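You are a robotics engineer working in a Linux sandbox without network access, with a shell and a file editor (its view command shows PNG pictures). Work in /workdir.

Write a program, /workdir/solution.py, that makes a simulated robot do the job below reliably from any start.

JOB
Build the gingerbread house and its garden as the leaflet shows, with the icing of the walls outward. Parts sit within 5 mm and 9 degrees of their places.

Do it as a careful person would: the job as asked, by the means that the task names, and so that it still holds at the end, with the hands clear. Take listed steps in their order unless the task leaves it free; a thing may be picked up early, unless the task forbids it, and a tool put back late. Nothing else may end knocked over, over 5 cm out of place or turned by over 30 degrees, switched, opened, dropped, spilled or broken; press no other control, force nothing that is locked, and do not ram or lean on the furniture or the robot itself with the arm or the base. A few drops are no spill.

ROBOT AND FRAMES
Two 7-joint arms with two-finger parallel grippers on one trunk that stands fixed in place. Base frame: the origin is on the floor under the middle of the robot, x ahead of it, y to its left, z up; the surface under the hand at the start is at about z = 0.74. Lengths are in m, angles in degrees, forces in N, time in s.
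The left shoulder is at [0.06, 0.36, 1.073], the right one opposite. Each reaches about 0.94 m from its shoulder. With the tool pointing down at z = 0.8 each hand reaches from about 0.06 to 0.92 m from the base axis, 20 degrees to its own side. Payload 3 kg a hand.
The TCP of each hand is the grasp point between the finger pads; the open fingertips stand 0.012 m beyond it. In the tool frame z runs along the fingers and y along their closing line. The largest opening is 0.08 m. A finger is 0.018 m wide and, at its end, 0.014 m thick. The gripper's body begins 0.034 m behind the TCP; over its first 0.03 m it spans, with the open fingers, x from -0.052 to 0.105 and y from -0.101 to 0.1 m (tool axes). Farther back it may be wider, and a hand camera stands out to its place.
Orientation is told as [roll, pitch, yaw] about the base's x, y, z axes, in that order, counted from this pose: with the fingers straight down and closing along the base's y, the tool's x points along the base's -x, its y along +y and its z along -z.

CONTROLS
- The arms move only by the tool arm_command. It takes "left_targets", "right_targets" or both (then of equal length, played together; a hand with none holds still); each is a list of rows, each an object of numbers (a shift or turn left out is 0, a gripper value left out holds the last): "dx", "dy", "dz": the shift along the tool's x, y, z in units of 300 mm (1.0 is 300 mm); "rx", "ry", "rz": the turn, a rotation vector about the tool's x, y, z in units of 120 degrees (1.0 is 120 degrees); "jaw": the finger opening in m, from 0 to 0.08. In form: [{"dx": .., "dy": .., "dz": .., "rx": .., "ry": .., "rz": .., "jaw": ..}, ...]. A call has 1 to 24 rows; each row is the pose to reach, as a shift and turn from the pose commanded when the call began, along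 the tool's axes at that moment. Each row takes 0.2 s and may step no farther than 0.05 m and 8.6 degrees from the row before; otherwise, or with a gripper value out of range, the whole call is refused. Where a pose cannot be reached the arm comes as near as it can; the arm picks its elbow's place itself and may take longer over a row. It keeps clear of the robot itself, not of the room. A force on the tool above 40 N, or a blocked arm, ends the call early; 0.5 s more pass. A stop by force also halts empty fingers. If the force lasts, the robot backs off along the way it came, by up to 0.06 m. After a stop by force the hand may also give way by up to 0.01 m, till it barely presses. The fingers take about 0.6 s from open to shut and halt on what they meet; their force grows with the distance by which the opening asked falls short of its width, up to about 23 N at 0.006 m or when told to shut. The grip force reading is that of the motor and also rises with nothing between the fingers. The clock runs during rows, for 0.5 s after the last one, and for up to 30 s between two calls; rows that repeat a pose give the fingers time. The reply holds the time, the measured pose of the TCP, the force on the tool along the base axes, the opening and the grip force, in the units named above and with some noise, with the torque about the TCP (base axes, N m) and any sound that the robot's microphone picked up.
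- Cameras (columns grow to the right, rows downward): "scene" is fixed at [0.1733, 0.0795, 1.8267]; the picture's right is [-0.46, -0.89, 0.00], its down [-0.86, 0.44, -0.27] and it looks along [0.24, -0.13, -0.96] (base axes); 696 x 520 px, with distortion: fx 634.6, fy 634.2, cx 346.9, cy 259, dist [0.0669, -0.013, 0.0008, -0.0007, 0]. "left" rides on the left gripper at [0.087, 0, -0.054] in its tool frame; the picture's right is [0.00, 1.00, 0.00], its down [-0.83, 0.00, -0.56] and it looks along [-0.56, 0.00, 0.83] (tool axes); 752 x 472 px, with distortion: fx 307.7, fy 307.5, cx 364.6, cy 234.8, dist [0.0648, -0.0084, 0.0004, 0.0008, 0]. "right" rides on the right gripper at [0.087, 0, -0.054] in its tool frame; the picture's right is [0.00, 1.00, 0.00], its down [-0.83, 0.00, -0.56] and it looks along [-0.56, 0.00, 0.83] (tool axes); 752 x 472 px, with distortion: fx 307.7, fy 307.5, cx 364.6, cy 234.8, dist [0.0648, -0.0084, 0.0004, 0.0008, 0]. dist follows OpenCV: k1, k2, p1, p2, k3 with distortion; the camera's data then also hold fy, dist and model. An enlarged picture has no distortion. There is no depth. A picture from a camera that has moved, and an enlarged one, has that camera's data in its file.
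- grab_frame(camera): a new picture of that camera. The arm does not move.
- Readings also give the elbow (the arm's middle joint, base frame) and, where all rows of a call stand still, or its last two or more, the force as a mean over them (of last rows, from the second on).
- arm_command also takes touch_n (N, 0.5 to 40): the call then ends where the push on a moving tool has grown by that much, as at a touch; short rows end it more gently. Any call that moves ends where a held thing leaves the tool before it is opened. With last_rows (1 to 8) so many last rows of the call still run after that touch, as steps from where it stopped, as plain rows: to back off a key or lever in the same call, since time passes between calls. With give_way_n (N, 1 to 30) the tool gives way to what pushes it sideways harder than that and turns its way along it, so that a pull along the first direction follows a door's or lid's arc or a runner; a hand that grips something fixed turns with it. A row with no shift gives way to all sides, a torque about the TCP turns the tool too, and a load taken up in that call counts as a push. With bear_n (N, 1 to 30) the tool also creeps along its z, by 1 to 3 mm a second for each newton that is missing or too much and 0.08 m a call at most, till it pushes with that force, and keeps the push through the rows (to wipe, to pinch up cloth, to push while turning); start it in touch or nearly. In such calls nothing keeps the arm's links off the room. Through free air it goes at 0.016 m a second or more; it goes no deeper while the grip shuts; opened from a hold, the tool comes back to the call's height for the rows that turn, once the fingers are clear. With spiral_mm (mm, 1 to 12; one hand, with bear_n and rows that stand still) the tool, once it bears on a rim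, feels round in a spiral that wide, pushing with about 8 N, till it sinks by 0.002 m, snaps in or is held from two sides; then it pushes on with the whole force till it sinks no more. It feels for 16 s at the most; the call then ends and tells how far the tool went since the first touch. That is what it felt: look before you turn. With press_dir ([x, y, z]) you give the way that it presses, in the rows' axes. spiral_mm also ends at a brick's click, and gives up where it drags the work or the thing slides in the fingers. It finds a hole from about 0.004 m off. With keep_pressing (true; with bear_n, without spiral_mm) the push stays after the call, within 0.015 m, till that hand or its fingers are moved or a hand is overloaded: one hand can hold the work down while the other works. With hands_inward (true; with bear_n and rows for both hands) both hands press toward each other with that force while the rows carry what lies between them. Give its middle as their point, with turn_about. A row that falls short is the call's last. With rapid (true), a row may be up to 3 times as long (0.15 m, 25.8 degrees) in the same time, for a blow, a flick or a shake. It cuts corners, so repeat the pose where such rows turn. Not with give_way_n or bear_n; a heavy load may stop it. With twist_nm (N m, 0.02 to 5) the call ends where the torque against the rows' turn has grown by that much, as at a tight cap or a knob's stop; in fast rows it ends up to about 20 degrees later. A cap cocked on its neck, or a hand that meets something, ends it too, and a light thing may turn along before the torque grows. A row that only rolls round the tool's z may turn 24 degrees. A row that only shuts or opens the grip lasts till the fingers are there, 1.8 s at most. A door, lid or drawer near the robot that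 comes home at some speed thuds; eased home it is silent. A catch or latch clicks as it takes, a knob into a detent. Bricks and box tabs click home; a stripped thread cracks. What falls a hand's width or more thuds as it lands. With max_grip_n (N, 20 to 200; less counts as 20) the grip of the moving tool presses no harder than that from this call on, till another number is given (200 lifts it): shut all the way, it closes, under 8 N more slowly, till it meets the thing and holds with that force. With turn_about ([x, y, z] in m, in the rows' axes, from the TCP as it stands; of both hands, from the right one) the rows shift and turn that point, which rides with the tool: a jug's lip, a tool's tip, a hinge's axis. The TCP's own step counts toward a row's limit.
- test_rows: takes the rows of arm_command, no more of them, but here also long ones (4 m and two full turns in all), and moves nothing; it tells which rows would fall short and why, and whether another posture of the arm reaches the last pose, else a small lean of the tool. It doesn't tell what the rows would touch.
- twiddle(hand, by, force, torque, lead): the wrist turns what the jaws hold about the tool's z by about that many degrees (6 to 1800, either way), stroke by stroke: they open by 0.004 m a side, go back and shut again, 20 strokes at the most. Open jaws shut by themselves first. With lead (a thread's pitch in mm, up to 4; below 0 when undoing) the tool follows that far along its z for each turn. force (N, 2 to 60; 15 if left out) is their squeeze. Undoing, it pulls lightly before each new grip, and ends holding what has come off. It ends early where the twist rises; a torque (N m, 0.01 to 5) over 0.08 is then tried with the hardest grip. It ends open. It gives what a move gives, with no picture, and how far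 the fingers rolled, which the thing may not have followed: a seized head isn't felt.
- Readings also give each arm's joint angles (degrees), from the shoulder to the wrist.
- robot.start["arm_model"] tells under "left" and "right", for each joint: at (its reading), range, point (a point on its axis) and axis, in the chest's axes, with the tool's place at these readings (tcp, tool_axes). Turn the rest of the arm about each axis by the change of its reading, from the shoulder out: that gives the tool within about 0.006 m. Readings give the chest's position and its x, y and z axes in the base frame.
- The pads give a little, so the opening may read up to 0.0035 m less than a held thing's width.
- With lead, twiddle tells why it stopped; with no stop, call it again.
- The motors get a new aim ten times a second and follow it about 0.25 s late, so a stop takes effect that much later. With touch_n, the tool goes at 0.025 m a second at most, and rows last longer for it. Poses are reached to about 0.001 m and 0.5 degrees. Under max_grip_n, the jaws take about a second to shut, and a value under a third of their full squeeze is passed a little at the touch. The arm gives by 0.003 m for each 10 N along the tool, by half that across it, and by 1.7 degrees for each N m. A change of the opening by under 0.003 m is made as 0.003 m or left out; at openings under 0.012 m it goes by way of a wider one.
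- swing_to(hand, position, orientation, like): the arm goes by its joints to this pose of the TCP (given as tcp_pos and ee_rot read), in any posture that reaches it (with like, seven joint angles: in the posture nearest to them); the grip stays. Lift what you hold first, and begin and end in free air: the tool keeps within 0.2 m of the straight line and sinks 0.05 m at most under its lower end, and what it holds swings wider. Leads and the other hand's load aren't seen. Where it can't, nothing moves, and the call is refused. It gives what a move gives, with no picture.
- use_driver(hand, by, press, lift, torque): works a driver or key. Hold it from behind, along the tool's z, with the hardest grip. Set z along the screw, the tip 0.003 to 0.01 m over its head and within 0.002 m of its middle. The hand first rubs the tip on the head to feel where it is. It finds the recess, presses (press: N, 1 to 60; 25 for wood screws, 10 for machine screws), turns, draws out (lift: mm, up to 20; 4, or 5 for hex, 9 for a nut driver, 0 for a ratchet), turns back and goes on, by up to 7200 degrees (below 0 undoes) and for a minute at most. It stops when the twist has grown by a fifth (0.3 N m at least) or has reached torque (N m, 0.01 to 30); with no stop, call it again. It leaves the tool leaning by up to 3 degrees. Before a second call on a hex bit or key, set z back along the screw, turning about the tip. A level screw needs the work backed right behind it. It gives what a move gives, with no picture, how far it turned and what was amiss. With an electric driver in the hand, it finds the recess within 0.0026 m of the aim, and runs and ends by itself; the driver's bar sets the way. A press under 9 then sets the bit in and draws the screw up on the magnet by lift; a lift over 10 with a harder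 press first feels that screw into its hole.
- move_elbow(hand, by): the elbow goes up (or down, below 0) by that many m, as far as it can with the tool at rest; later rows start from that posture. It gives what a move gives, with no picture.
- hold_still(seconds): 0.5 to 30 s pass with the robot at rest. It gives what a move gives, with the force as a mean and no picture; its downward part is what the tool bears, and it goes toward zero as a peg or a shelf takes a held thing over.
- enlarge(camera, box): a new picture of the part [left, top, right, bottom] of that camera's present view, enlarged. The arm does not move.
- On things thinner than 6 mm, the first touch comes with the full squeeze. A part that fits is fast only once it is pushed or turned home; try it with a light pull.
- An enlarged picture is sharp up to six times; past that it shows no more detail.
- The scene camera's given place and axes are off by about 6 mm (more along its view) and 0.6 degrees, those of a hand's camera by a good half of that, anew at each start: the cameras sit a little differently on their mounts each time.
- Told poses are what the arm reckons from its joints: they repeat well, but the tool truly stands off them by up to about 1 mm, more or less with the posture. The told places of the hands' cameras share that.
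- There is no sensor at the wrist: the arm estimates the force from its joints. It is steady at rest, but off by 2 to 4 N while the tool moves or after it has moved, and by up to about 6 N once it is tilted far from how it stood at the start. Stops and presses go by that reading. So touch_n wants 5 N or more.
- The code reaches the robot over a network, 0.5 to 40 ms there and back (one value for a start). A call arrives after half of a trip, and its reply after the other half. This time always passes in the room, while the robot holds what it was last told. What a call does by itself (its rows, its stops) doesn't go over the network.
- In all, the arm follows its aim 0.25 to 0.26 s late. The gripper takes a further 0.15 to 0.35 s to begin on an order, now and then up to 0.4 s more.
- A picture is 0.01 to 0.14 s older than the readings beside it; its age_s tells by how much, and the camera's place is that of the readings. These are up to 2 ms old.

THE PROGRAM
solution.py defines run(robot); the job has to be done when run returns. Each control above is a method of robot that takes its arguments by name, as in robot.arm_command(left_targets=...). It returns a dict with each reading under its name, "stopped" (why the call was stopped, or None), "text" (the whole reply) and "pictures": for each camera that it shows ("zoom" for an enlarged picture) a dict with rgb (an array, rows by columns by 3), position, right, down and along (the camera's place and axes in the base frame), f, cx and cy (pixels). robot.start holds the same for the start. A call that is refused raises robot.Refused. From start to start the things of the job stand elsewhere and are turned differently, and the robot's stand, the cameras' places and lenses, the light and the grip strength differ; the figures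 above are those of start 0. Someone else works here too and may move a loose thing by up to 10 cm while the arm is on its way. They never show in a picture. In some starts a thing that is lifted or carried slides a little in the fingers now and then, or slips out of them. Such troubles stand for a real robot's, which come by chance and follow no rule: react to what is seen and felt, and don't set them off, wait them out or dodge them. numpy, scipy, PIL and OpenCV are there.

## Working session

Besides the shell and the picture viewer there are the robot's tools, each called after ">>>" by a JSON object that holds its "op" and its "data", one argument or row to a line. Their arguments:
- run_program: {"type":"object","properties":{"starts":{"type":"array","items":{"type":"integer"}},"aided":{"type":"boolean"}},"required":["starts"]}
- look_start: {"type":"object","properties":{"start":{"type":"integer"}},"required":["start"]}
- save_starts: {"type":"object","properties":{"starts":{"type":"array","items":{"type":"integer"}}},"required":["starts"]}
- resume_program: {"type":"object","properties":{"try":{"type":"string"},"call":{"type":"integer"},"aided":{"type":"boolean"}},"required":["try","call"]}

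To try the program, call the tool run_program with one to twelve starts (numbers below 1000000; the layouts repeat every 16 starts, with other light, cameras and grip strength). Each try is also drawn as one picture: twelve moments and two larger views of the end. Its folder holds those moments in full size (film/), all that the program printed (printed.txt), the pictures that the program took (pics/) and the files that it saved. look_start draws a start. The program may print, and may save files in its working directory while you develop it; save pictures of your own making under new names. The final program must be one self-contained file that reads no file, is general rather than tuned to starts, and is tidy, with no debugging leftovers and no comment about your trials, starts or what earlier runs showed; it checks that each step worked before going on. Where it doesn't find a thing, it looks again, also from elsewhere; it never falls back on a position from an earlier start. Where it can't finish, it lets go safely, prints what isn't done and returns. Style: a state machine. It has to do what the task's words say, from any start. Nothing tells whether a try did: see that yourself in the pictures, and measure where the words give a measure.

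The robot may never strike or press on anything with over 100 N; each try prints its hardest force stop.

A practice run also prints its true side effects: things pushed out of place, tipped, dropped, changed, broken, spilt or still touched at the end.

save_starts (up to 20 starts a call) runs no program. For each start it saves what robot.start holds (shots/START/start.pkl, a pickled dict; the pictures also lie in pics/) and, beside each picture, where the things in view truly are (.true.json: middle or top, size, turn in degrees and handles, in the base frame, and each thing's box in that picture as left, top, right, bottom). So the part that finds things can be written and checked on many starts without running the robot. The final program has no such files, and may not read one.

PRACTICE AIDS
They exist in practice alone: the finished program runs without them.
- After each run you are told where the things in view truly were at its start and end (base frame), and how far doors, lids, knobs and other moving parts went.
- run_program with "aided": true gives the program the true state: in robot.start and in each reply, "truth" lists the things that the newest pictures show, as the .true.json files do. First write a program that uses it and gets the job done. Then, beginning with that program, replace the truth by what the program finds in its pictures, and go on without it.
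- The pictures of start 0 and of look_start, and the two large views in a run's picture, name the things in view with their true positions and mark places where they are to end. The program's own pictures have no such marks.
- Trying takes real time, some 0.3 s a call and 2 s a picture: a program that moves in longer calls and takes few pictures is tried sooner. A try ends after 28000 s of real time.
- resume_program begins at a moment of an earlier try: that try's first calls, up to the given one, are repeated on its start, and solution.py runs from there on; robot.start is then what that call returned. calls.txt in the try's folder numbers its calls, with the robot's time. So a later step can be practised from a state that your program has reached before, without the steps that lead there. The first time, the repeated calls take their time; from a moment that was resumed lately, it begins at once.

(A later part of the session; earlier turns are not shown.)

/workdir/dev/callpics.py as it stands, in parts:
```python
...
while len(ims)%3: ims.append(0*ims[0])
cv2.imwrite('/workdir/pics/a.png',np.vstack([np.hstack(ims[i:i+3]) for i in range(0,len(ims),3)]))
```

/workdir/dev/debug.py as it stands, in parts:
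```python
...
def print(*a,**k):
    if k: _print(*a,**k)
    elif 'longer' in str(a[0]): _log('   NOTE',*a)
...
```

>>> {"op": "run_program", "data": {
  "starts": [108,109,110,111,112,113,114,115,116,117,118,119],
  "aided": false
}}

```text
start 108: the program ran to its end; ended at 1340 s after 793 calls; force stops 0; side effects: none; picture: runs/045_start108/film.png
truly, at the start (base frame, m): iced house base middle [0.615, -0.011, 0.75], turned -86.0 degrees; back gable middle [0.687, 0.32, 0.798], turned -91.0 degrees; front gable middle [0.631, 0.237, 0.798], turned -91.0 degrees; side wall middle [0.577, 0.332, 0.781], turned -91.0 degrees; side wall middle [0.576, 0.226, 0.781], turned -91.0 degrees; lower tree half middle [0.522, 0.333, 0.783], turned -91.0 degrees; gingerbread fence middle [0.467, 0.333, 0.767], turned -91.0 degrees; lower tree half middle [0.521, 0.227, 0.783], turned -91.0 degrees; gingerbread fence middle [0.466, 0.227, 0.767], turned -91.0 degrees; upper tree half middle [0.686, 0.208, 0.782], turned -91.0 degrees; roof panel middle [0.648, -0.351, 0.769], turned 4.0 degrees; candy cane middle [0.529, -0.249, 0.782], turned -90.0 degrees; upper tree half middle [0.632, 0.349, 0.782], turned -91.0 degrees; roof panel middle [0.747, -0.379, 0.767], turned 5.0 degrees; candy cane middle [0.529, -0.385, 0.782], turned -90.0 degrees; sugar stick middle [0.577, -0.315, 0.765], turned -90.0 degrees
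truly, at the end (base frame, m): iced house base middle [0.615, -0.011, 0.75], turned -86.0 degrees; back gable middle [0.69, -0.004, 0.8], turned 94.0 degrees; front gable middle [0.598, -0.012, 0.8], turned -85.0 degrees; lower tree half middle [0.65, 0.101, 0.785], turned -86.0 degrees; gingerbread fence middle [0.517, 0.08, 0.769], turned -86.0 degrees; lower tree half middle [0.667, -0.115, 0.785], turned -85.0 degrees; gingerbread fence middle [0.532, -0.115, 0.769], turned -85.0 degrees; upper tree half middle [0.666, -0.115, 0.798], turned -175.0 degrees; roof panel middle [0.642, 0.029, 0.844], turned 94.0 degrees; candy cane middle [0.569, -0.089, 0.784], turned -85.0 degrees; upper tree half middle [0.65, 0.101, 0.798], turned 4.0 degrees; roof panel middle [0.648, -0.045, 0.844], turned 94.0 degrees; candy cane middle [0.557, 0.061, 0.784], turned 95.0 degrees; sugar stick middle [0.645, -0.008, 0.861], turned -176.0 degrees; red gumdrop middle [0.561, 0.007, 0.764], turned -93.0 degrees; green gumdrop middle [0.565, -0.036, 0.764], turned 133.0 degrees

start 109: the program ran to its end; ended at 2140 s after 1226 calls; force stops 0; side effects: none; picture: runs/045_start109/film.png
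truly, at the start (base frame, m): iced house base middle [0.565, 0.08, 0.75], turned -90.0 degrees; back gable middle [0.647, 0.416, 0.798], turned -96.0 degrees; front gable middle [0.584, 0.338, 0.798], turned -96.0 degrees; side wall middle [0.539, 0.438, 0.781], turned -96.0 degrees; side wall middle [0.528, 0.333, 0.781], turned -96.0 degrees; lower tree half middle [0.484, 0.444, 0.783], turned -96.0 degrees; gingerbread fence middle [0.43, 0.449, 0.767], turned -96.0 degrees; lower tree half middle [0.474, 0.338, 0.783], turned -96.0 degrees; gingerbread fence middle [0.419, 0.344, 0.767], turned -96.0 degrees; upper tree half middle [0.636, 0.304, 0.782], turned -96.0 degrees; roof panel middle [0.597, -0.147, 0.769], turned 90.0 degrees; candy cane middle [0.459, -0.154, 0.782], turned -92.0 degrees; upper tree half middle [0.596, 0.449, 0.782], turned -96.0 degrees; roof panel middle [0.614, -0.295, 0.769], turned 0.0 degrees; candy cane middle [0.455, -0.29, 0.782], turned -91.0 degrees; sugar stick middle [0.505, -0.222, 0.765], turned -92.0 degrees
truly, at the end (base frame, m): iced house base middle [0.565, 0.081, 0.75], turned -90.0 degrees; back gable middle [0.641, 0.081, 0.8], turned 90.0 degrees; front gable middle [0.55, 0.081, 0.8], turned -89.0 degrees; side wall middle [0.595, 0.122, 0.783], turned 180.0 degrees; side wall middle [0.595, 0.039, 0.783], turned 0.0 degrees; lower tree half middle [0.608, 0.189, 0.785], turned 90.0 degrees; gingerbread fence middle [0.476, 0.179, 0.769], turned -90.0 degrees; lower tree half middle [0.609, -0.027, 0.785], turned -90.0 degrees; gingerbread fence middle [0.475, -0.018, 0.769], turned -90.0 degrees; upper tree half middle [0.609, -0.028, 0.798], turned -180.0 degrees; roof panel middle [0.594, 0.118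, 0.844], turned 90.0 degrees; candy cane middle [0.514, 0.005, 0.784], turned -89.0 degrees; upper tree half middle [0.607, 0.189, 0.798], turned 0.0 degrees; roof panel middle [0.595, 0.044, 0.844], turned 90.0 degrees; candy cane middle [0.513, 0.157, 0.784], turned 90.0 degrees; sugar stick middle [0.596, 0.081, 0.861], turned -180.0 degrees

start 110: the program ran to its end; ended at 1689 s after 911 calls; force stops 0; side effects: none; picture: runs/045_start110/film.png
truly, at the start (base frame, m): iced house base middle [0.478, -0.104, 0.75], turned -88.0 degrees; back gable middle [0.555, 0.217, 0.798], turned -90.0 degrees; front gable middle [0.5, 0.133, 0.798], turned -90.0 degrees; side wall middle [0.445, 0.228, 0.781], turned -90.0 degrees; side wall middle [0.445, 0.122, 0.781], turned -90.0 degrees; lower tree half middle [0.39, 0.228, 0.783], turned -90.0 degrees; gingerbread fence middle [0.335, 0.228, 0.767], turned -90.0 degrees; lower tree half middle [0.39, 0.122, 0.783], turned -90.0 degrees; gingerbread fence middle [0.335, 0.122, 0.767], turned -90.0 degrees; upper tree half middle [0.555, 0.105, 0.782], turned -90.0 degrees; roof panel middle [0.491, -0.369, 0.769], turned -89.0 degrees; candy cane middle [0.353, -0.357, 0.782], turned -89.0 degrees; upper tree half middle [0.5, 0.245, 0.782], turned -90.0 degrees; roof panel middle [0.577, -0.481, 0.767], turned -97.0 degrees; candy cane middle [0.355, -0.493, 0.782], turned -89.0 degrees; sugar stick middle [0.402, -0.423, 0.765], turned -89.0 degrees
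truly, at the end (base frame, m): iced house base middle [0.478, -0.104, 0.75], turned -88.0 degrees; back gable middle [0.554, -0.102, 0.8], turned 91.0 degrees; front gable middle [0.462, -0.104, 0.8], turned -89.0 degrees; side wall middle [0.508, -0.146, 0.783], turned 2.0 degrees; lower tree half middle [0.518, 0.005, 0.785], turned -88.0 degrees; gingerbread fence middle [0.385, -0.009, 0.769], turned -88.0 degrees; lower tree half middle [0.524, -0.211, 0.785], turned -88.0 degrees; gingerbread fence middle [0.39, -0.204, 0.769], turned -88.0 degrees; upper tree half middle [0.524, -0.212, 0.798], turned -178.0 degrees; roof panel middle [0.509, -0.14, 0.844], turned -89.0 degrees; candy cane middle [0.428, -0.181, 0.784], turned -88.0 degrees; upper tree half middle [0.518, 0.006, 0.798], turned -178.0 degrees; roof panel middle [0.507, -0.066, 0.844], turned -89.0 degrees; candy cane middle [0.424, -0.03, 0.784], turned 91.0 degrees; sugar stick middle [0.509, -0.103, 0.861], turned -179.0 degrees; red gumdrop middle [0.388, -0.128, 0.764], turned 157.0 degrees

start 111: the program ran to its end; ended at 1369 s after 798 calls; force stops 0; side effects: none; picture: runs/045_start111/film.png
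truly, at the start (base frame, m): iced house base middle [0.533, 0.035, 0.75], turned -95.0 degrees; back gable middle [0.599, 0.363, 0.798], turned -92.0 degrees; front gable middle [0.541, 0.281, 0.798], turned -92.0 degrees; side wall middle [0.489, 0.377, 0.781], turned -92.0 degrees; side wall middle [0.486, 0.271, 0.781], turned -92.0 degrees; lower tree half middle [0.434, 0.379, 0.783], turned -92.0 degrees; gingerbread fence middle [0.379, 0.381, 0.767], turned -92.0 degrees; lower tree half middle [0.431, 0.273, 0.783], turned -92.0 degrees; gingerbread fence middle [0.376, 0.275, 0.767], turned -92.0 degrees; upper tree half middle [0.596, 0.251, 0.782], turned -92.0 degrees; roof panel middle [0.571, -0.234, 0.769], turned -95.0 degrees; candy cane middle [0.434, -0.207, 0.782], turned -95.0 degrees; upper tree half middle [0.545, 0.393, 0.782], turned -92.0 degrees; roof panel middle [0.561, -0.338, 0.769], turned -95.0 degrees; candy cane middle [0.422, -0.343, 0.782], turned -95.0 degrees; sugar stick middle [0.476, -0.278, 0.765], turned -95.0 degrees
truly, at the end (base frame, m): iced house base middle [0.533, 0.035, 0.75], turned -95.0 degrees; back gable middle [0.609, 0.029, 0.8], turned 86.0 degrees; front gable middle [0.517, 0.037, 0.8], turned -94.0 degrees; side wall middle [0.566, 0.074, 0.783], turned 175.0 degrees; side wall middle [0.559, -0.009, 0.783], turned -4.0 degrees; lower tree half middle [0.586, 0.14, 0.785], turned 85.0 degrees; gingerbread fence middle [0.451, 0.14, 0.769], turned -94.0 degrees; lower tree half middle [0.568, -0.076, 0.785], turned -95.0 degrees; gingerbread fence middle [0.435, -0.055, 0.769], turned -94.0 degrees; upper tree half middle [0.567, -0.077, 0.798], turned 175.0 degrees; roof panel middle [0.567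, 0.07, 0.844], turned -95.0 degrees; candy cane middle [0.475, -0.036, 0.784], turned -95.0 degrees; upper tree half middle [0.587, 0.14, 0.798], turned -5.0 degrees; roof panel middle [0.559, -0.003, 0.844], turned -95.0 degrees; candy cane middle [0.487, 0.114, 0.784], turned 86.0 degrees; sugar stick middle [0.564, 0.033, 0.861], turned -5.0 degrees

start 112: the program ran to its end; ended at 1339 s after 768 calls; force stops 0; side effects: none; picture: runs/045_start112/film.png
truly, at the start (base frame, m): iced house base middle [0.47, -0.006, 0.75], turned -88.0 degrees; back gable middle [0.596, 0.32, 0.798], turned -91.0 degrees; front gable middle [0.54, 0.236, 0.798], turned -91.0 degrees; side wall middle [0.486, 0.332, 0.781], turned -91.0 degrees; side wall middle [0.485, 0.226, 0.781], turned -91.0 degrees; lower tree half middle [0.431, 0.332, 0.783], turned -91.0 degrees; gingerbread fence middle [0.376, 0.333, 0.767], turned -91.0 degrees; lower tree half middle [0.43, 0.226, 0.783], turned -91.0 degrees; gingerbread fence middle [0.375, 0.227, 0.767], turned -91.0 degrees; upper tree half middle [0.595, 0.208, 0.782], turned -91.0 degrees; roof panel middle [0.567, -0.263, 0.769], turned -90.0 degrees; candy cane middle [0.429, -0.249, 0.782], turned -90.0 degrees; upper tree half middle [0.541, 0.348, 0.782], turned -91.0 degrees; roof panel middle [0.599, -0.389, 0.769], turned 169.0 degrees; candy cane middle [0.429, -0.385, 0.782], turned -90.0 degrees; sugar stick middle [0.47, -0.175, 0.747], turned 4.0 degrees
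truly, at the end (base frame, m): iced house base middle [0.47, -0.006, 0.75], turned -88.0 degrees; back gable middle [0.546, -0.002, 0.8], turned 93.0 degrees; front gable middle [0.454, -0.007, 0.8], turned -87.0 degrees; side wall middle [0.501, -0.047, 0.783], turned 2.0 degrees; lower tree half middle [0.51, 0.104, 0.785], turned 92.0 degrees; gingerbread fence middle [0.376, 0.088, 0.769], turned -88.0 degrees; lower tree half middle [0.518, -0.111, 0.785], turned -87.0 degrees; gingerbread fence middle [0.384, -0.107, 0.769], turned -88.0 degrees; upper tree half middle [0.51, 0.105, 0.798], turned 2.0 degrees; roof panel middle [0.501, -0.041, 0.844], turned -87.0 degrees; candy cane middle [0.421, -0.082, 0.784], turned -88.0 degrees; upper tree half middle [0.518, -0.112, 0.798], turned -178.0 degrees; roof panel middle [0.498, 0.032, 0.844], turned -87.0 degrees; candy cane middle [0.415, 0.068, 0.784], turned 92.0 degrees; sugar stick middle [0.5, -0.004, 0.861], turned 3.0 degrees; red gumdrop middle [0.418, 0.013, 0.764], turned -7.0 degrees

start 113: the program ran to its end; ended at 1850 s after 975 calls; force stops 0; side effects: none; picture: runs/045_start113/film.png
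truly, at the start (base frame, m): iced house base middle [0.439, 0.036, 0.75], turned -96.0 degrees; back gable middle [0.555, 0.367, 0.798], turned -90.0 degrees; front gable middle [0.5, 0.283, 0.798], turned -90.0 degrees; side wall middle [0.445, 0.378, 0.781], turned -90.0 degrees; side wall middle [0.445, 0.272, 0.781], turned -90.0 degrees; lower tree half middle [0.39, 0.378, 0.783], turned -90.0 degrees; gingerbread fence middle [0.335, 0.378, 0.767], turned -90.0 degrees; lower tree half middle [0.39, 0.272, 0.783], turned -90.0 degrees; gingerbread fence middle [0.335, 0.272, 0.767], turned -90.0 degrees; upper tree half middle [0.555, 0.255, 0.782], turned -90.0 degrees; roof panel middle [0.52, -0.216, 0.769], turned -110.0 degrees; candy cane middle [0.371, -0.204, 0.782], turned -92.0 degrees; upper tree half middle [0.5, 0.395, 0.782], turned -90.0 degrees; roof panel middle [0.505, -0.326, 0.769], turned -92.0 degrees; candy cane middle [0.367, -0.34, 0.782], turned -91.0 degrees; sugar stick middle [0.417, -0.272, 0.765], turned -92.0 degrees
truly, at the end (base frame, m): iced house base middle [0.439, 0.036, 0.75], turned -96.0 degrees; back gable middle [0.514, 0.028, 0.8], turned 84.0 degrees; front gable middle [0.423, 0.038, 0.8], turned -96.0 degrees; side wall middle [0.464, -0.009, 0.783], turned -6.0 degrees; lower tree half middle [0.494, 0.139, 0.785], turned -96.0 degrees; gingerbread fence middle [0.36, 0.142, 0.769], turned -96.0 degrees; lower tree half middle [0.472, -0.076, 0.785], turned -96.0 degrees; gingerbread fence middle [0.34, -0.053, 0.769], turned -96.0 degrees; upper tree half middle [0.495, 0.139, 0.798], turned -6.0 degrees; roof panel middle [0.473, 0.07, 0.844], turned -96.0 degrees; candy cane middle [0.395, 0.117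, 0.784], turned 85.0 degrees; upper tree half middle [0.471, -0.076, 0.798], turned 174.0 degrees; roof panel middle [0.466, -0.003, 0.844], turned -96.0 degrees; candy cane middle [0.38, -0.034, 0.784], turned -95.0 degrees; sugar stick middle [0.468, 0.033, 0.861], turned 174.0 degrees; red gumdrop middle [0.389, 0.063, 0.764], turned 22.0 degrees

start 114: the program ran to its end; ended at 1531 s after 907 calls; force stops 0; side effects: none; picture: runs/045_start114/film.png
truly, at the start (base frame, m): iced house base middle [0.565, -0.07, 0.75], turned -90.0 degrees; back gable middle [0.667, 0.257, 0.798], turned -92.0 degrees; front gable middle [0.609, 0.175, 0.798], turned -92.0 degrees; side wall middle [0.557, 0.271, 0.781], turned -92.0 degrees; side wall middle [0.554, 0.166, 0.781], turned -92.0 degrees; lower tree half middle [0.502, 0.273, 0.783], turned -92.0 degrees; gingerbread fence middle [0.447, 0.275, 0.767], turned -92.0 degrees; lower tree half middle [0.499, 0.167, 0.783], turned -92.0 degrees; gingerbread fence middle [0.444, 0.169, 0.767], turned -92.0 degrees; upper tree half middle [0.663, 0.145, 0.782], turned -92.0 degrees; roof panel middle [0.61, -0.32, 0.769], turned -91.0 degrees; candy cane middle [0.472, -0.303, 0.782], turned -91.0 degrees; upper tree half middle [0.612, 0.287, 0.782], turned -92.0 degrees; roof panel middle [0.608, -0.424, 0.769], turned -91.0 degrees; candy cane middle [0.469, -0.439, 0.782], turned -91.0 degrees; sugar stick middle [0.519, -0.37, 0.765], turned -91.0 degrees
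truly, at the end (base frame, m): iced house base middle [0.565, -0.07, 0.75], turned -90.0 degrees; back gable middle [0.641, -0.07, 0.8], turned 90.0 degrees; front gable middle [0.548, -0.069, 0.8], turned -90.0 degrees; side wall middle [0.594, -0.112, 0.783], turned 0.0 degrees; lower tree half middle [0.609, 0.039, 0.785], turned -90.0 degrees; gingerbread fence middle [0.475, 0.028, 0.769], turned -90.0 degrees; lower tree half middle [0.608, -0.178, 0.785], turned -90.0 degrees; gingerbread fence middle [0.475, -0.168, 0.769], turned -90.0 degrees; upper tree half middle [0.608, -0.178, 0.798], turned 179.0 degrees; roof panel middle [0.595, -0.033, 0.844], turned -90.0 degrees; candy cane middle [0.513, -0.146, 0.784], turned -91.0 degrees; upper tree half middle [0.609, 0.038, 0.798], turned 180.0 degrees; roof panel middle [0.594, -0.106, 0.844], turned -90.0 degrees; candy cane middle [0.513, 0.006, 0.784], turned 89.0 degrees; sugar stick middle [0.595, -0.07, 0.861], turned 0.0 degrees; red gumdrop middle [0.475, -0.091, 0.764], turned 72.0 degrees

start 115: the program ran to its end; ended at 1515 s after 880 calls; force stops 0; side effects: none; picture: runs/045_start115/film.png
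truly, at the start (base frame, m): iced house base middle [0.483, -0.002, 0.75], turned -90.0 degrees; back gable middle [0.555, 0.317, 0.798], turned -90.0 degrees; front gable middle [0.5, 0.233, 0.798], turned -90.0 degrees; side wall middle [0.445, 0.328, 0.781], turned -90.0 degrees; side wall middle [0.445, 0.222, 0.781], turned -90.0 degrees; lower tree half middle [0.39, 0.328, 0.783], turned -90.0 degrees; gingerbread fence middle [0.335, 0.328, 0.767], turned -90.0 degrees; lower tree half middle [0.39, 0.222, 0.783], turned -90.0 degrees; gingerbread fence middle [0.335, 0.222, 0.767], turned -90.0 degrees; upper tree half middle [0.555, 0.205, 0.782], turned -90.0 degrees; roof panel middle [0.529, -0.273, 0.769], turned -92.0 degrees; candy cane middle [0.392, -0.255, 0.782], turned -92.0 degrees; upper tree half middle [0.5, 0.345, 0.782], turned -90.0 degrees; roof panel middle [0.565, -0.396, 0.769], turned -95.0 degrees; candy cane middle [0.388, -0.39, 0.782], turned -91.0 degrees; sugar stick middle [0.438, -0.322, 0.765], turned -92.0 degrees
truly, at the end (base frame, m): iced house base middle [0.483, -0.002, 0.75], turned -89.0 degrees; back gable middle [0.559, -0.002, 0.8], turned 90.0 degrees; front gable middle [0.466, -0.002, 0.8], turned -90.0 degrees; side wall middle [0.512, 0.04, 0.783], turned -180.0 degrees; side wall middle [0.513, -0.044, 0.783], turned 1.0 degrees; lower tree half middle [0.526, 0.106, 0.785], turned 90.0 degrees; gingerbread fence middle [0.392, 0.095, 0.769], turned -88.0 degrees; lower tree half middle [0.527, -0.11, 0.785], turned -90.0 degrees; gingerbread fence middle [0.394, -0.101, 0.769], turned -89.0 degrees; upper tree half middle [0.527, -0.11, 0.798], turned -180.0 degrees; roof panel middle [0.512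, -0.039, 0.844], turned -90.0 degrees; candy cane middle [0.431, -0.078, 0.784], turned -89.0 degrees; upper tree half middle [0.525, 0.106, 0.798], turned -179.0 degrees; roof panel middle [0.513, 0.035, 0.844], turned -90.0 degrees; candy cane middle [0.43, 0.073, 0.784], turned 90.0 degrees; sugar stick middle [0.512, -0.002, 0.861], turned -180.0 degrees

start 116: the program ran to its end; ended at 1268 s after 782 calls; force stops 0; side effects: none; picture: runs/045_start116/film.png
truly, at the start (base frame, m): iced house base middle [0.487, 0.037, 0.75], turned -94.0 degrees; back gable middle [0.555, 0.367, 0.798], turned -90.0 degrees; front gable middle [0.5, 0.283, 0.798], turned -90.0 degrees; side wall middle [0.445, 0.378, 0.781], turned -90.0 degrees; side wall middle [0.445, 0.272, 0.781], turned -90.0 degrees; lower tree half middle [0.39, 0.378, 0.783], turned -90.0 degrees; gingerbread fence middle [0.335, 0.378, 0.767], turned -90.0 degrees; lower tree half middle [0.39, 0.272, 0.783], turned -90.0 degrees; gingerbread fence middle [0.335, 0.272, 0.767], turned -90.0 degrees; upper tree half middle [0.555, 0.255, 0.782], turned -90.0 degrees; roof panel middle [0.517, -0.213, 0.769], turned -90.0 degrees; candy cane middle [0.379, -0.198, 0.782], turned -90.0 degrees; upper tree half middle [0.5, 0.395, 0.782], turned -90.0 degrees; roof panel middle [0.581, -0.334, 0.769], turned 12.0 degrees; candy cane middle [0.379, -0.334, 0.782], turned -90.0 degrees; sugar stick middle [0.427, -0.265, 0.765], turned -90.0 degrees
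truly, at the end (base frame, m): iced house base middle [0.487, 0.037, 0.75], turned -94.0 degrees; back gable middle [0.564, 0.032, 0.8], turned 86.0 degrees; front gable middle [0.471, 0.038, 0.8], turned -94.0 degrees; side wall middle [0.52, 0.077, 0.783], turned 176.0 degrees; side wall middle [0.514, -0.007, 0.783], turned -4.0 degrees; lower tree half middle [0.539, 0.141, 0.785], turned -94.0 degrees; gingerbread fence middle [0.404, 0.141, 0.769], turned -94.0 degrees; lower tree half middle [0.524, -0.074, 0.785], turned -94.0 degrees; gingerbread fence middle [0.39, -0.053, 0.769], turned -94.0 degrees; upper tree half middle [0.523, -0.074, 0.798], turned 176.0 degrees; roof panel middle [0.514, -0.002, 0.844], turned -94.0 degrees; candy cane middle [0.441, 0.116, 0.784], turned 86.0 degrees; upper tree half middle [0.538, 0.141, 0.798], turned -4.0 degrees; roof panel middle [0.52, 0.071, 0.844], turned 86.0 degrees; candy cane middle [0.43, -0.035, 0.784], turned -94.0 degrees; sugar stick middle [0.517, 0.035, 0.861], turned -4.0 degrees

start 117: the program ran to its end; ended at 1412 s after 831 calls; force stops 0; side effects: none; picture: runs/045_start117/film.png
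truly, at the start (base frame, m): iced house base middle [0.42, 0.025, 0.75], turned 178.0 degrees; back gable middle [0.552, 0.348, 0.798], turned -97.0 degrees; front gable middle [0.487, 0.272, 0.798], turned -97.0 degrees; side wall middle [0.445, 0.373, 0.781], turned -97.0 degrees; side wall middle [0.431, 0.268, 0.781], turned -97.0 degrees; lower tree half middle [0.39, 0.38, 0.783], turned -97.0 degrees; gingerbread fence middle [0.336, 0.388, 0.767], turned -97.0 degrees; lower tree half middle [0.376, 0.275, 0.783], turned -97.0 degrees; gingerbread fence middle [0.322, 0.282, 0.767], turned -97.0 degrees; upper tree half middle [0.538, 0.237, 0.782], turned -97.0 degrees; roof panel middle [0.535, -0.164, 0.769], turned -85.0 degrees; candy cane middle [0.379, -0.199, 0.782], turned -90.0 degrees; upper tree half middle [0.501, 0.383, 0.782], turned -97.0 degrees; roof panel middle [0.54, -0.317, 0.769], turned 28.0 degrees; candy cane middle [0.379, -0.335, 0.782], turned -90.0 degrees; sugar stick middle [0.316, -0.112, 0.747], turned -31.0 degrees
truly, at the end (base frame, m): iced house base middle [0.42, 0.025, 0.75], turned 178.0 degrees; back gable middle [0.418, -0.051, 0.8], turned -2.0 degrees; front gable middle [0.421, 0.042, 0.8], turned 178.0 degrees; side wall middle [0.377, -0.003, 0.783], turned -92.0 degrees; lower tree half middle [0.526, -0.022, 0.785], turned -2.0 degrees; gingerbread fence middle [0.521, 0.111, 0.769], turned 177.0 degrees; lower tree half middle [0.31, -0.015, 0.785], turned -2.0 degrees; gingerbread fence middle [0.325, 0.118, 0.769], turned 178.0 degrees; upper tree half middle [0.31, -0.015, 0.798], turned -92.0 degrees; roof panel middle [0.456, -0.007, 0.844], turned 178.0 degrees; candy cane middle [0.497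, 0.075, 0.784], turned 0.0 degrees; upper tree half middle [0.526, -0.023, 0.798], turned -91.0 degrees; roof panel middle [0.382, -0.003, 0.844], turned 178.0 degrees; candy cane middle [0.347, 0.079, 0.784], turned 178.0 degrees; sugar stick middle [0.419, -0.006, 0.861], turned 88.0 degrees; green gumdrop middle [0.401, 0.078, 0.764], turned 141.0 degrees

start 118: the program ran to its end; ended at 2165 s after 1221 calls; force stops 0; side effects: none; picture: runs/045_start118/film.png
truly, at the start (base frame, m): iced house base middle [0.584, -0.016, 0.75], turned -91.0 degrees; back gable middle [0.654, 0.319, 0.798], turned -88.0 degrees; front gable middle [0.602, 0.233, 0.798], turned -88.0 degrees; side wall middle [0.544, 0.326, 0.781], turned -88.0 degrees; side wall middle [0.548, 0.22, 0.781], turned -88.0 degrees; lower tree half middle [0.489, 0.324, 0.783], turned -88.0 degrees; gingerbread fence middle [0.434, 0.322, 0.767], turned -88.0 degrees; lower tree half middle [0.493, 0.218, 0.783], turned -88.0 degrees; gingerbread fence middle [0.438, 0.216, 0.767], turned -88.0 degrees; upper tree half middle [0.658, 0.207, 0.782], turned -88.0 degrees; roof panel middle [0.615, -0.272, 0.769], turned -89.0 degrees; candy cane middle [0.477, -0.259, 0.782], turned -89.0 degrees; upper tree half middle [0.599, 0.345, 0.782], turned -88.0 degrees; roof panel middle [0.663, -0.387, 0.769], turned 150.0 degrees; candy cane middle [0.479, -0.395, 0.782], turned -89.0 degrees; sugar stick middle [0.526, -0.325, 0.765], turned -89.0 degrees
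truly, at the end (base frame, m): iced house base middle [0.584, -0.017, 0.75], turned -91.0 degrees; back gable middle [0.66, -0.017, 0.8], turned 89.0 degrees; front gable middle [0.567, -0.016, 0.8], turned -91.0 degrees; side wall middle [0.614, 0.025, 0.783], turned 179.0 degrees; side wall middle [0.613, -0.059, 0.783], turned -1.0 degrees; lower tree half middle [0.629, 0.09, 0.785], turned 89.0 degrees; gingerbread fence middle [0.493, -0.113, 0.769], turned -91.0 degrees; lower tree half middle [0.626, -0.125, 0.785], turned -91.0 degrees; gingerbread fence middle [0.495, 0.082, 0.769], turned -91.0 degrees; upper tree half middle [0.625, -0.125, 0.798], turned 179.0 degrees; roof panel middle [0.614, -0.053, 0.844], turned -91.0 degrees; candy cane middle [0.532, -0.092, 0.784], turned -85.0 degrees; upper tree half middle [0.63, 0.091, 0.798], turned -1.0 degrees; roof panel middle [0.613, 0.02, 0.844], turned -91.0 degrees; candy cane middle [0.533, 0.06, 0.784], turned 89.0 degrees; sugar stick middle [0.614, -0.017, 0.861], turned 179.0 degrees

start 119: the program ran to its end; ended at 1731 s after 996 calls; force stops 0; side effects: none; picture: runs/045_start119/film.png
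truly, at the start (base frame, m): iced house base middle [0.471, -0.118, 0.75], turned -89.0 degrees; back gable middle [0.55, 0.206, 0.798], turned -94.0 degrees; front gable middle [0.488, 0.126, 0.798], turned -94.0 degrees; side wall middle [0.441, 0.225, 0.781], turned -94.0 degrees; side wall middle [0.433, 0.119, 0.781], turned -94.0 degrees; lower tree half middle [0.386, 0.229, 0.783], turned -94.0 degrees; gingerbread fence middle [0.331, 0.234, 0.767], turned -94.0 degrees; lower tree half middle [0.378, 0.124, 0.783], turned -94.0 degrees; gingerbread fence middle [0.323, 0.128, 0.767], turned -94.0 degrees; upper tree half middle [0.541, 0.094, 0.782], turned -94.0 degrees; roof panel middle [0.514, -0.376, 0.769], turned -92.0 degrees; candy cane middle [0.376, -0.357, 0.782], turned -92.0 degrees; upper tree half middle [0.497, 0.238, 0.782], turned -94.0 degrees; roof panel middle [0.586, -0.504, 0.768], turned -116.0 degrees; candy cane middle [0.372, -0.493, 0.782], turned -92.0 degrees; sugar stick middle [0.422, -0.425, 0.765], turned -92.0 degrees
truly, at the end (base frame, m): iced house base middle [0.47, -0.118, 0.75], turned -89.0 degrees; back gable middle [0.546, -0.117, 0.8], turned 90.0 degrees; front gable middle [0.454, -0.117, 0.8], turned -90.0 degrees; side wall middle [0.5, -0.076, 0.783], turned -180.0 degrees; side wall middle [0.5, -0.16, 0.783], turned 0.0 degrees; lower tree half middle [0.514, -0.01, 0.785], turned -89.0 degrees; gingerbread fence middle [0.379, -0.02, 0.769], turned -89.0 degrees; lower tree half middle [0.515, -0.225, 0.785], turned -89.0 degrees; gingerbread fence middle [0.381, -0.216, 0.769], turned -89.0 degrees; upper tree half middle [0.514, -0.226, 0.798], turned -180.0 degrees; roof panel middle [0.5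, -0.081, 0.844], turned -90.0 degrees; candy cane middle [0.419, -0.194, 0.784], turned -89.0 degrees; upper tree half middle [0.513, -0.009, 0.798], turned -179.0 degrees; roof panel middle [0.501, -0.154, 0.844], turned -90.0 degrees; candy cane middle [0.418, -0.042, 0.784], turned 91.0 degrees; sugar stick middle [0.5, -0.117, 0.861], turned -180.0 degrees
```

```bash
cd /workdir; python dev/sum.py 045 | cut -c1-520; cat runs/045_start*/printed.txt | head; python - <<'E'
import cv2,glob,numpy as np
print(sorted(glob.glob('/workdir/runs/045_start108/film/*')), cv2.imread('/workdir/runs/045_start108/film.png').shape)
E
```

```text
== 045_start108
6@222: #173refi=0.00 r5.2 detour(lollipop) #182refi=0.00 r4.3  [0.2 0.4]s1.0
7@284: r1.0 MEASURE@299[ 0.3 0.4 0.1 -0.2 -1.2 -1. ]  [0.5 1.1]s0.1
11@409: r5.6 MEASURE@431[-0.3 0.4 -0.8 0.4 0.6 0.4] [VERI: the right hand was held up] [STUD: the right hand was held up] [STUD: the right hand was held up] [STUD: the right hand was held up] [STUD: the right hand was held up] [STUD: the right hand was held up] [STUD: the right hand was held up] [STUD: the right hand was held up] [STUD: the right hand was held up] SKIPPED
13@528: #399fit_=0.44 r1.6 MEASURE@550[-0.8 -1.3 0.5 -1.2 -0.2 1.2]  [0.8 1.7]s-0.0
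16@657: r7.8 detour(green gumdrop) r2.9  [1. 0.1]s0.1
END calls 793 cpu 205
== 045_start109
1@91: l0.8 stop(PI99 arm_command row 3 (left hand): the held thing left the tool; the commanded pose is now the)  [1.1 0.7]s0.4
2@123: l0.7 stop(PI131 arm_command row 2 (left hand): the held thing left the tool; the commanded pose is now the) [PICK: the left hand was held up] MEASURE@137[ 1.3 0.2 -0.9 0.2 -0. 0.4]  [1. 0.4]s0.1
3@167: l1.5 stop(PI176 arm_command row 1 (left hand): the held thing left the tool; the commanded pose is now the) [PICK: the left hand was held up] MEASURE@181[-0.4 -0.2 -1.1 -0.2 -0.1 0.5] stop(SE200)  [0.9 1.9]s1.2
6@267: r5.1 detour(lollipop) r4.8 stop(CA319 swing_to stopped (right hand): the held thing left the tool; the commanded pose is now the) [CARR: the right arm was stopped: stopped (right hand): the held thing left the tool; the commanded pose is n] SEARCH@322 r5.3 #248appr=0.00 #249refi=0.01 #250refi=0.01 r6.2 #253appr=0.43 MEASURE@362[0. 0. 0. 0. 0. 0.] [VERI: does not sit in its place] SEARCH@394 [SEAR: not found] SEARCH@412 #305refi=0.15 #306refi=0.15 #309refi=0.15 #310refi=0.15 pry sugar stick [737. -21. 790.] #
7@513: l1.0 MEASURE@530[ 6.8 -0.3 -2.8 -0.7 -1.5 0.3] stop(AL545) [ALIG: the left hand was held up] MEASURE@549[ 1.5 -0.2 -20.7 -0.2 0.9 0.2]  [1.1 2.3]s0.3
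11@661: r5.5 MEASURE@682[-0.1 0.1 -0.7 0.4 -0.6 0.2] [VERI: does not sit in its place] l1.3 MEASURE@744[ 0.1 -0.1 0. -0.2 -0.1 0.4]  [1.3 2.7]s0.1
13@827: r1.7 stop(CA848 swing_to stopped (right hand): the held thing left the tool; the commanded pose is now the) [CARR: the right arm was stopped: stopped (right hand): the held thing left the tool; the commanded pose is n] SEARCH@852 #661fit_=0.00 #662fit_=0.00 #663fit_=0.34 #665refi=0.45 DRAG@869 drag(candy cane [-17. -95.] cost -5.9 way [0. 0.] tool [515.4  16.9 787.6  12.7 -11.9   0.1]) stop(DR877) #671refi=0.00 #676fit_=0.00 #677fit_=0.00 #678fit_=0.44 DRAG@899 drag(candy cane [ 48. -83.] cost -6.7 way [0. 
17@1091: cpu60.1 l10.3  [0.4 0.1]s0.4
END calls 1226 cpu 473
== 045_start110
0@60: DRAG@66 push(lollipop [-144.   -4.] cost -8.7 way [0. 0.] tool [ 534.9 -276.   757.6    2.    -1.1   91.5]) l0.6  [0.9 1.1]s-0.5
11@390: cpu28.6 l20.8 chance relay [HAND: the fingers closed to 33 mm] [HAND: the fingers closed to 33 mm] [HAND: the fingers closed to 33 mm] [RECO: there is no place to put down] [RECO: there is no place to put down] [RECO: there is no place to put down] [RECO: there is no place to put down] [RECO: there is no place to put down] [RECO: there is no place to put down] [RECO: there is no place to put down] [RECO: there is no place to put down] [RECO: there is no place to put down] LET_GO@449 stop(LE451) SKIPPED
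17@677: l10.8 detour(red gumdrop) MEASURE@706[-1.1 -0.1 -0.2 -1. 1.6 -0.1] r7.6  [0.2 0. ]s0.4
18@766: l3.7 stop(SE784) stop(SE785) [SEAT: was held up 7 mm over its place] MEASURE@789[ 0.9 0.4 -0.1 0.6 -0.6 0.2]  [0.5 1.2]s0.5
19@820: r3.5 stop(PI824) [PICK: the left hand was held up] r6.0 REF826 REF826 REF826 REF826 REF826 REF826 REF827 REF827 REF827 REF827 REF827 REF827 REF828 REF828 REF828 REF828 REF828 REF828 REF828 REF828 REF829 REF829 stop(SE848) stop(SE849) [SEAT: was held up 6 mm over its place] MEASURE@853[-0.5 0.3 -1.6 -0.2 0.4 -0.5]  [0.8 0.9]s-1.0
END calls 889 cpu 309
== 045_start111
0@60: l10.5 chance detour(lollipop) l0.6  [0.6 0.6]s-0.6
11@385: r4.8 detour(lollipop) r6.5 MEASURE@433[ 0.1 -0.6 -0.9 1.1 0.4 0.2]  [2.2 3.8]s0.1
13@521: #377fit_=0.49 r2.1 MEASURE@543[-1.6 -2. -0.3 -1.6 2. 1.5]  [1.5 2.7]s-0.3
17@670: cpu36.7 r6.7 detour(red gumdrop) r4.0  [0.8 0.1]s-0.1
END calls 798 cpu 244
== 045_start112
0@60: DRAG@67 push(sugar stick [-128.   -5.] cost -7.1 way [0. 0.] tool [ 548.5 -168.7  757.9    1.6    0.4  -87.1]) #73refi=0.25 #76fit_=0.00 #77fit_=0.00 l0.6  [0.4 0.5]s-0.4
6@262: r7.1 MEASURE@283[ 0.7 0.2 0.3 1. -0.7 1.3]  [0.5 0.4]s0.3
13@517: #395fit_=0.48 r2.3 MEASURE@540[-1.9 -0.8 -1. -0.7 1. 0.7]  [0.7 1. ]s-0.1
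END calls 768 cpu 225
== 045_start113
3@155: l2.2 MEASURE@171[ -0.7 -0.9 -15.1 -0.5 0. 0.1]  [3.7 0.8]s-0.3
6@257: r5.1 detour(lollipop) r5.7  [0.6 0.6]s-0.2
11@428: r5.7 #304appr=0.00 #305refi=0.00 SEARCH@455 #310fit_=0.36 #316fit_=0.01 #317fit_=0.00 r5.7 stop(CA483 swing_to stopped (right hand): the held thing left the tool; the commanded pose is now the) SOUND 483 ['heard: thud'] [CARR: the right arm was stopped: stopped (right hand): the held thing left the tool; the commanded pose is n] SEARCH@487 #324fit_=0.00 #325fit_=0.04 #328refi=0.35 #331refi=0.46 DRAG@506 drag(lollipop [-19. 110.] cost -10.0 way [0. 0.] tool [410.8 127.5 806.2  -2.8  -3.2 -54.6]) stop(DR514) 
13@660: l8.9 detour(red gumdrop) r3.5 MEASURE@715[ 0.3 0. 0.3 -0.5 -0.9 -0.6]  [1.5 2.7]s-0.1
14@744: r5.4 detour(red gumdrop) r6.3  [1.3 0.1]s-0.5
17@864: r12.7 detour(red gumdrop) r3.8  [0.4 0.1]s-0.3
END calls 975 cpu 421
== 045_start114
11@352: r3.9 detour(lollipop) r5.6 MEASURE@403[-0.1 -0.2 -0.4 0.5 -0.1 0.2] [VERI: does not sit in its place] l1.2 MEASURE@466[-0.1 -0.1 -0.6 0. 0.5 0.1] stop(SE485)  [0.7 1.1]s0.4
14@608: r6.5 MEASURE@630[ 1.6 -0. -0.4 0.2 -5.5 0.6]  [1.3 0.1]s1.2
15@658: r3.9 detour(green gumdrop) r6.6  [1.2 0.1]s-0.1
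16@716: r4.2 detour(green gumdrop) r3.1  [0.3 0.1]s0.3
18@804: l2.8 stop(SE821) stop(SE822) [SEAT: was held up 9 mm over its place] MEASURE@826[ 0.8 0.2 -1.2 0.2 -1.8 0.2]  [0.6 0.8]s-0.4
END calls 907 cpu 265
== 045_start115
11@366: l4.7 detour(lollipop) r8.1 MEASURE@427[-0.2 0.1 0.1 0.5 -0.6 0.4]  [1.9 4.4]s0.2
15@602: r6.5 MEASURE@624[ 4. -0. -7.2 0.1 -2.7 0.1]  [1.5 0.1]s0.4
19@749: r7.0 stop(SE768) stop(SE769) [SEAT: was held up 4 mm over its place] MEASURE@773[ 0.6 -0.4 -0.8 0.3 -0.2 -0.7] stop(SE791) stop(SE792) [SEAT: was held up 5 mm over its place] MEASURE@796[-0. -0.2 -0.5 0.5 -0.1 -0.4] stop(SE815) [SEAT: the base was not seen in its place] MEASURE@837[ 0.5 -0.5 -0.9 0.9 0.5 -1.4]  [0.6 1.7]s0.4
END calls 880 cpu 248
== 045_start116
11@362: l5.5 MEASURE@388[ 0. 0. 0.6 -0.1 0.5 0.5] [VERI: does not sit in its place] l1.7 MEASURE@447[ 1.2 0. -0.3 0. 0.2 0.8] stop(SE465)  [1.2 2.6]s0.2
19@736: l9.2 stop(SE752)  [1. 0.2]s-0.0
END calls 782 cpu 191
== 045_start117
1@90: l4.8 detour(sugar stick) l0.8  [0.5 0.6]s-0.6
11@408: r5.8 detour(lollipop) stop(SE434) r6.2 MEASURE@457[-0.3 -0.3 -1.9 -0.9 -0.2 -0.1]  [2.7 2.8]s-0.0
16@668: r5.0 stop(PI685 arm_command row 7 (right hand): the held thing left the tool; the commanded pose is now th) [PICK: the right hand was held up] SEARCH@689 #460fit_=0.00 r4.7  [1. 0.1]s0.5
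END calls 831 cpu 233
== 045_start118
4@168: r1.4 stop(CA185 arm_command row 4 (right hand): the held thing left the tool; the commanded pose is now th) [CARR: the right hand was held up] SEARCH@189 r2.5 stop(PI214 arm_command row 7 (right hand): the held thing left the tool; the commanded pose is now th) [PICK: the right hand was held up] SEARCH@217 r2.4  [1. 0.3]s1.4
11@430: l8.0 MEASURE@456[ 0.1 -0.4 -0.6 -0.6 0.8 0.1] [VERI: does not sit in its place] l1.4 MEASURE@516[-0.1 0.2 -0.8 -0.3 -0.2 -0.4] [VERI: does not sit in its place] l1.4 MEASURE@577[-1.1 0.2 0.8 -0.1 0.2 -0.6]  [1.3 2.8]s0.7
14@712: r7.4 [SEAT: the base was not seen in its place] MEASURE@751[ 0.3 -0. -0.2 0.1 -0.2 0. ]  [0.6 0.1]s0.5
18@873: l2.6 stop(CA885 arm_command row 4 (left hand): the held thing left the tool; the commanded pose is now the) [CARR: the left hand was held up] SEARCH@888 #654fit_=0.00 #655fit_=0.01 #656fit_=0.01 r3.3 stop(SE915) stop(SE916) [SEAT: was held up 9 mm over its place] MEASURE@920[-0.9 0.2 1.4 -0.3 4.6 -0.2] stop(SE942) stop(SE943) [SEAT: was held up 9 mm over its place] MEASURE@947[-0.8 0.3 3. -0.1 8.2 -0.1] stop(AL966 arm_command row 7 (right hand): the held thing left the tool; the commanded pose is now th) [A
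19@988: DRAG@997 push(fence [  19. -110.] cost -9.3 way [0. 0.] tool [357.4 240.7 755.8  -0.3   0.7  97.7]) r11.2 relay [HAND: the fingers closed to 0 mm] [HAND: the fingers closed to 0 mm] [HAND: the fingers closed to 0 mm] stop(CA1085 arm_command row 15 (right hand): the held thing left the tool; the commanded pose is now t) [CARR: the right hand met something on its way] SEARCH@1089 #736fit_=0.00 #737fit_=0.00 #738fit_=0.04 DRAG@1107 push(fence [135.  49.] cost -9.7 way [0. 0.] tool [ 481.4 -270.5  776.9   -3.9 
END calls 1221 cpu 347
== 045_start119
5@198: r11.2 chance detour(roof panel) MEASURE@224[ 1. -1.5 10.5 -9.5 -0.3 1. ] #180refi=0.21 r7.1 chance detour(roof panel) #188refi=0.13 r1.5  [0.8 0.5]s-0.5
6@304: r5.1 detour(lollipop) r5.2  [0.4 0.2]s-0.0
11@469: r5.8 MEASURE@492[ 0. 0.3 -0.1 -1. 0.4 -1.1] [VERI: does not sit in its place] l1.4 MEASURE@550[-0.8 -0.1 -0.5 -0.1 0.1 0.6]  [0.3 0.7]s0.3
14@688: r3.1 detour(red gumdrop) r6.7  [1.4 0.1]s0.4
15@747: r8.1 detour(green gumdrop) r7.0  [1.4 0.1]s0.1
16@805: r7.8 detour(green gumdrop) r3.6  [0.8 0.1]s-0.1
17@863: r13.5 detour(red gumdrop) r4.2  [0.6 0.3]s-0.1
END calls 996 cpu 323
['/workdir/runs/045_start108/film/00_0s.png', '/workdir/runs/045_start108/film/01_36s.png', '/workdir/runs/045_start108/film/02_75s.png', '/workdir/runs/045_start108/film/03_168s.png', '/workdir/runs/045_start108/film/04_233s.png', '/workdir/runs/045_start108/film/05_329s.png', '/workdir/runs/045_start108/film/06_460s.png', '/workdir/runs/045_start108/film/07_631s.png', '/workdir/runs/045_start108/film/08_820s.png', '/workdir/runs/045_start108/film/09_1011s.png', '/workdir/runs/045_start108/film/10_1182s.png', '/workdir/runs/045_start108/film/11_1340s.png'] (1000, 1280, 3)
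```

```bash
cd /workdir; cat > dev/ends.py <<'E'
"""ends.py RUN: the last inspection picture of every start"""
import sys,glob,cv2,os,numpy as np,json
ims=[]
for d in sorted(glob.glob(f'/workdir/runs/{sys.argv[1]}_start*'),key=lambda s:int(s.split('start')[-1])):
    im=cv2.imread(d+'/film.png')
    if im is None: continue
    im=im[520:1000,int(sys.argv[2])*640:int(sys.argv[2])*640+640] if len(sys.argv)>2 else im
    im=cv2.resize(im,(500,375),interpolation=cv2.INTER_AREA); cv2.putText(im,d.split('_')[-1],(4,365),0,.7,(0,255,255),2); ims.append(im)
while len(ims)%4: ims.append(0*ims[0])
cv2.imwrite('/workdir/pics/a.png',np.vstack([np.hstack(ims[i:i+4]) for i in range(0,len(ims),4)]))
E
python dev/ends.py 045 0; cp runs/045_start110/film.png pics/b.png
```

```text
(no output)
```

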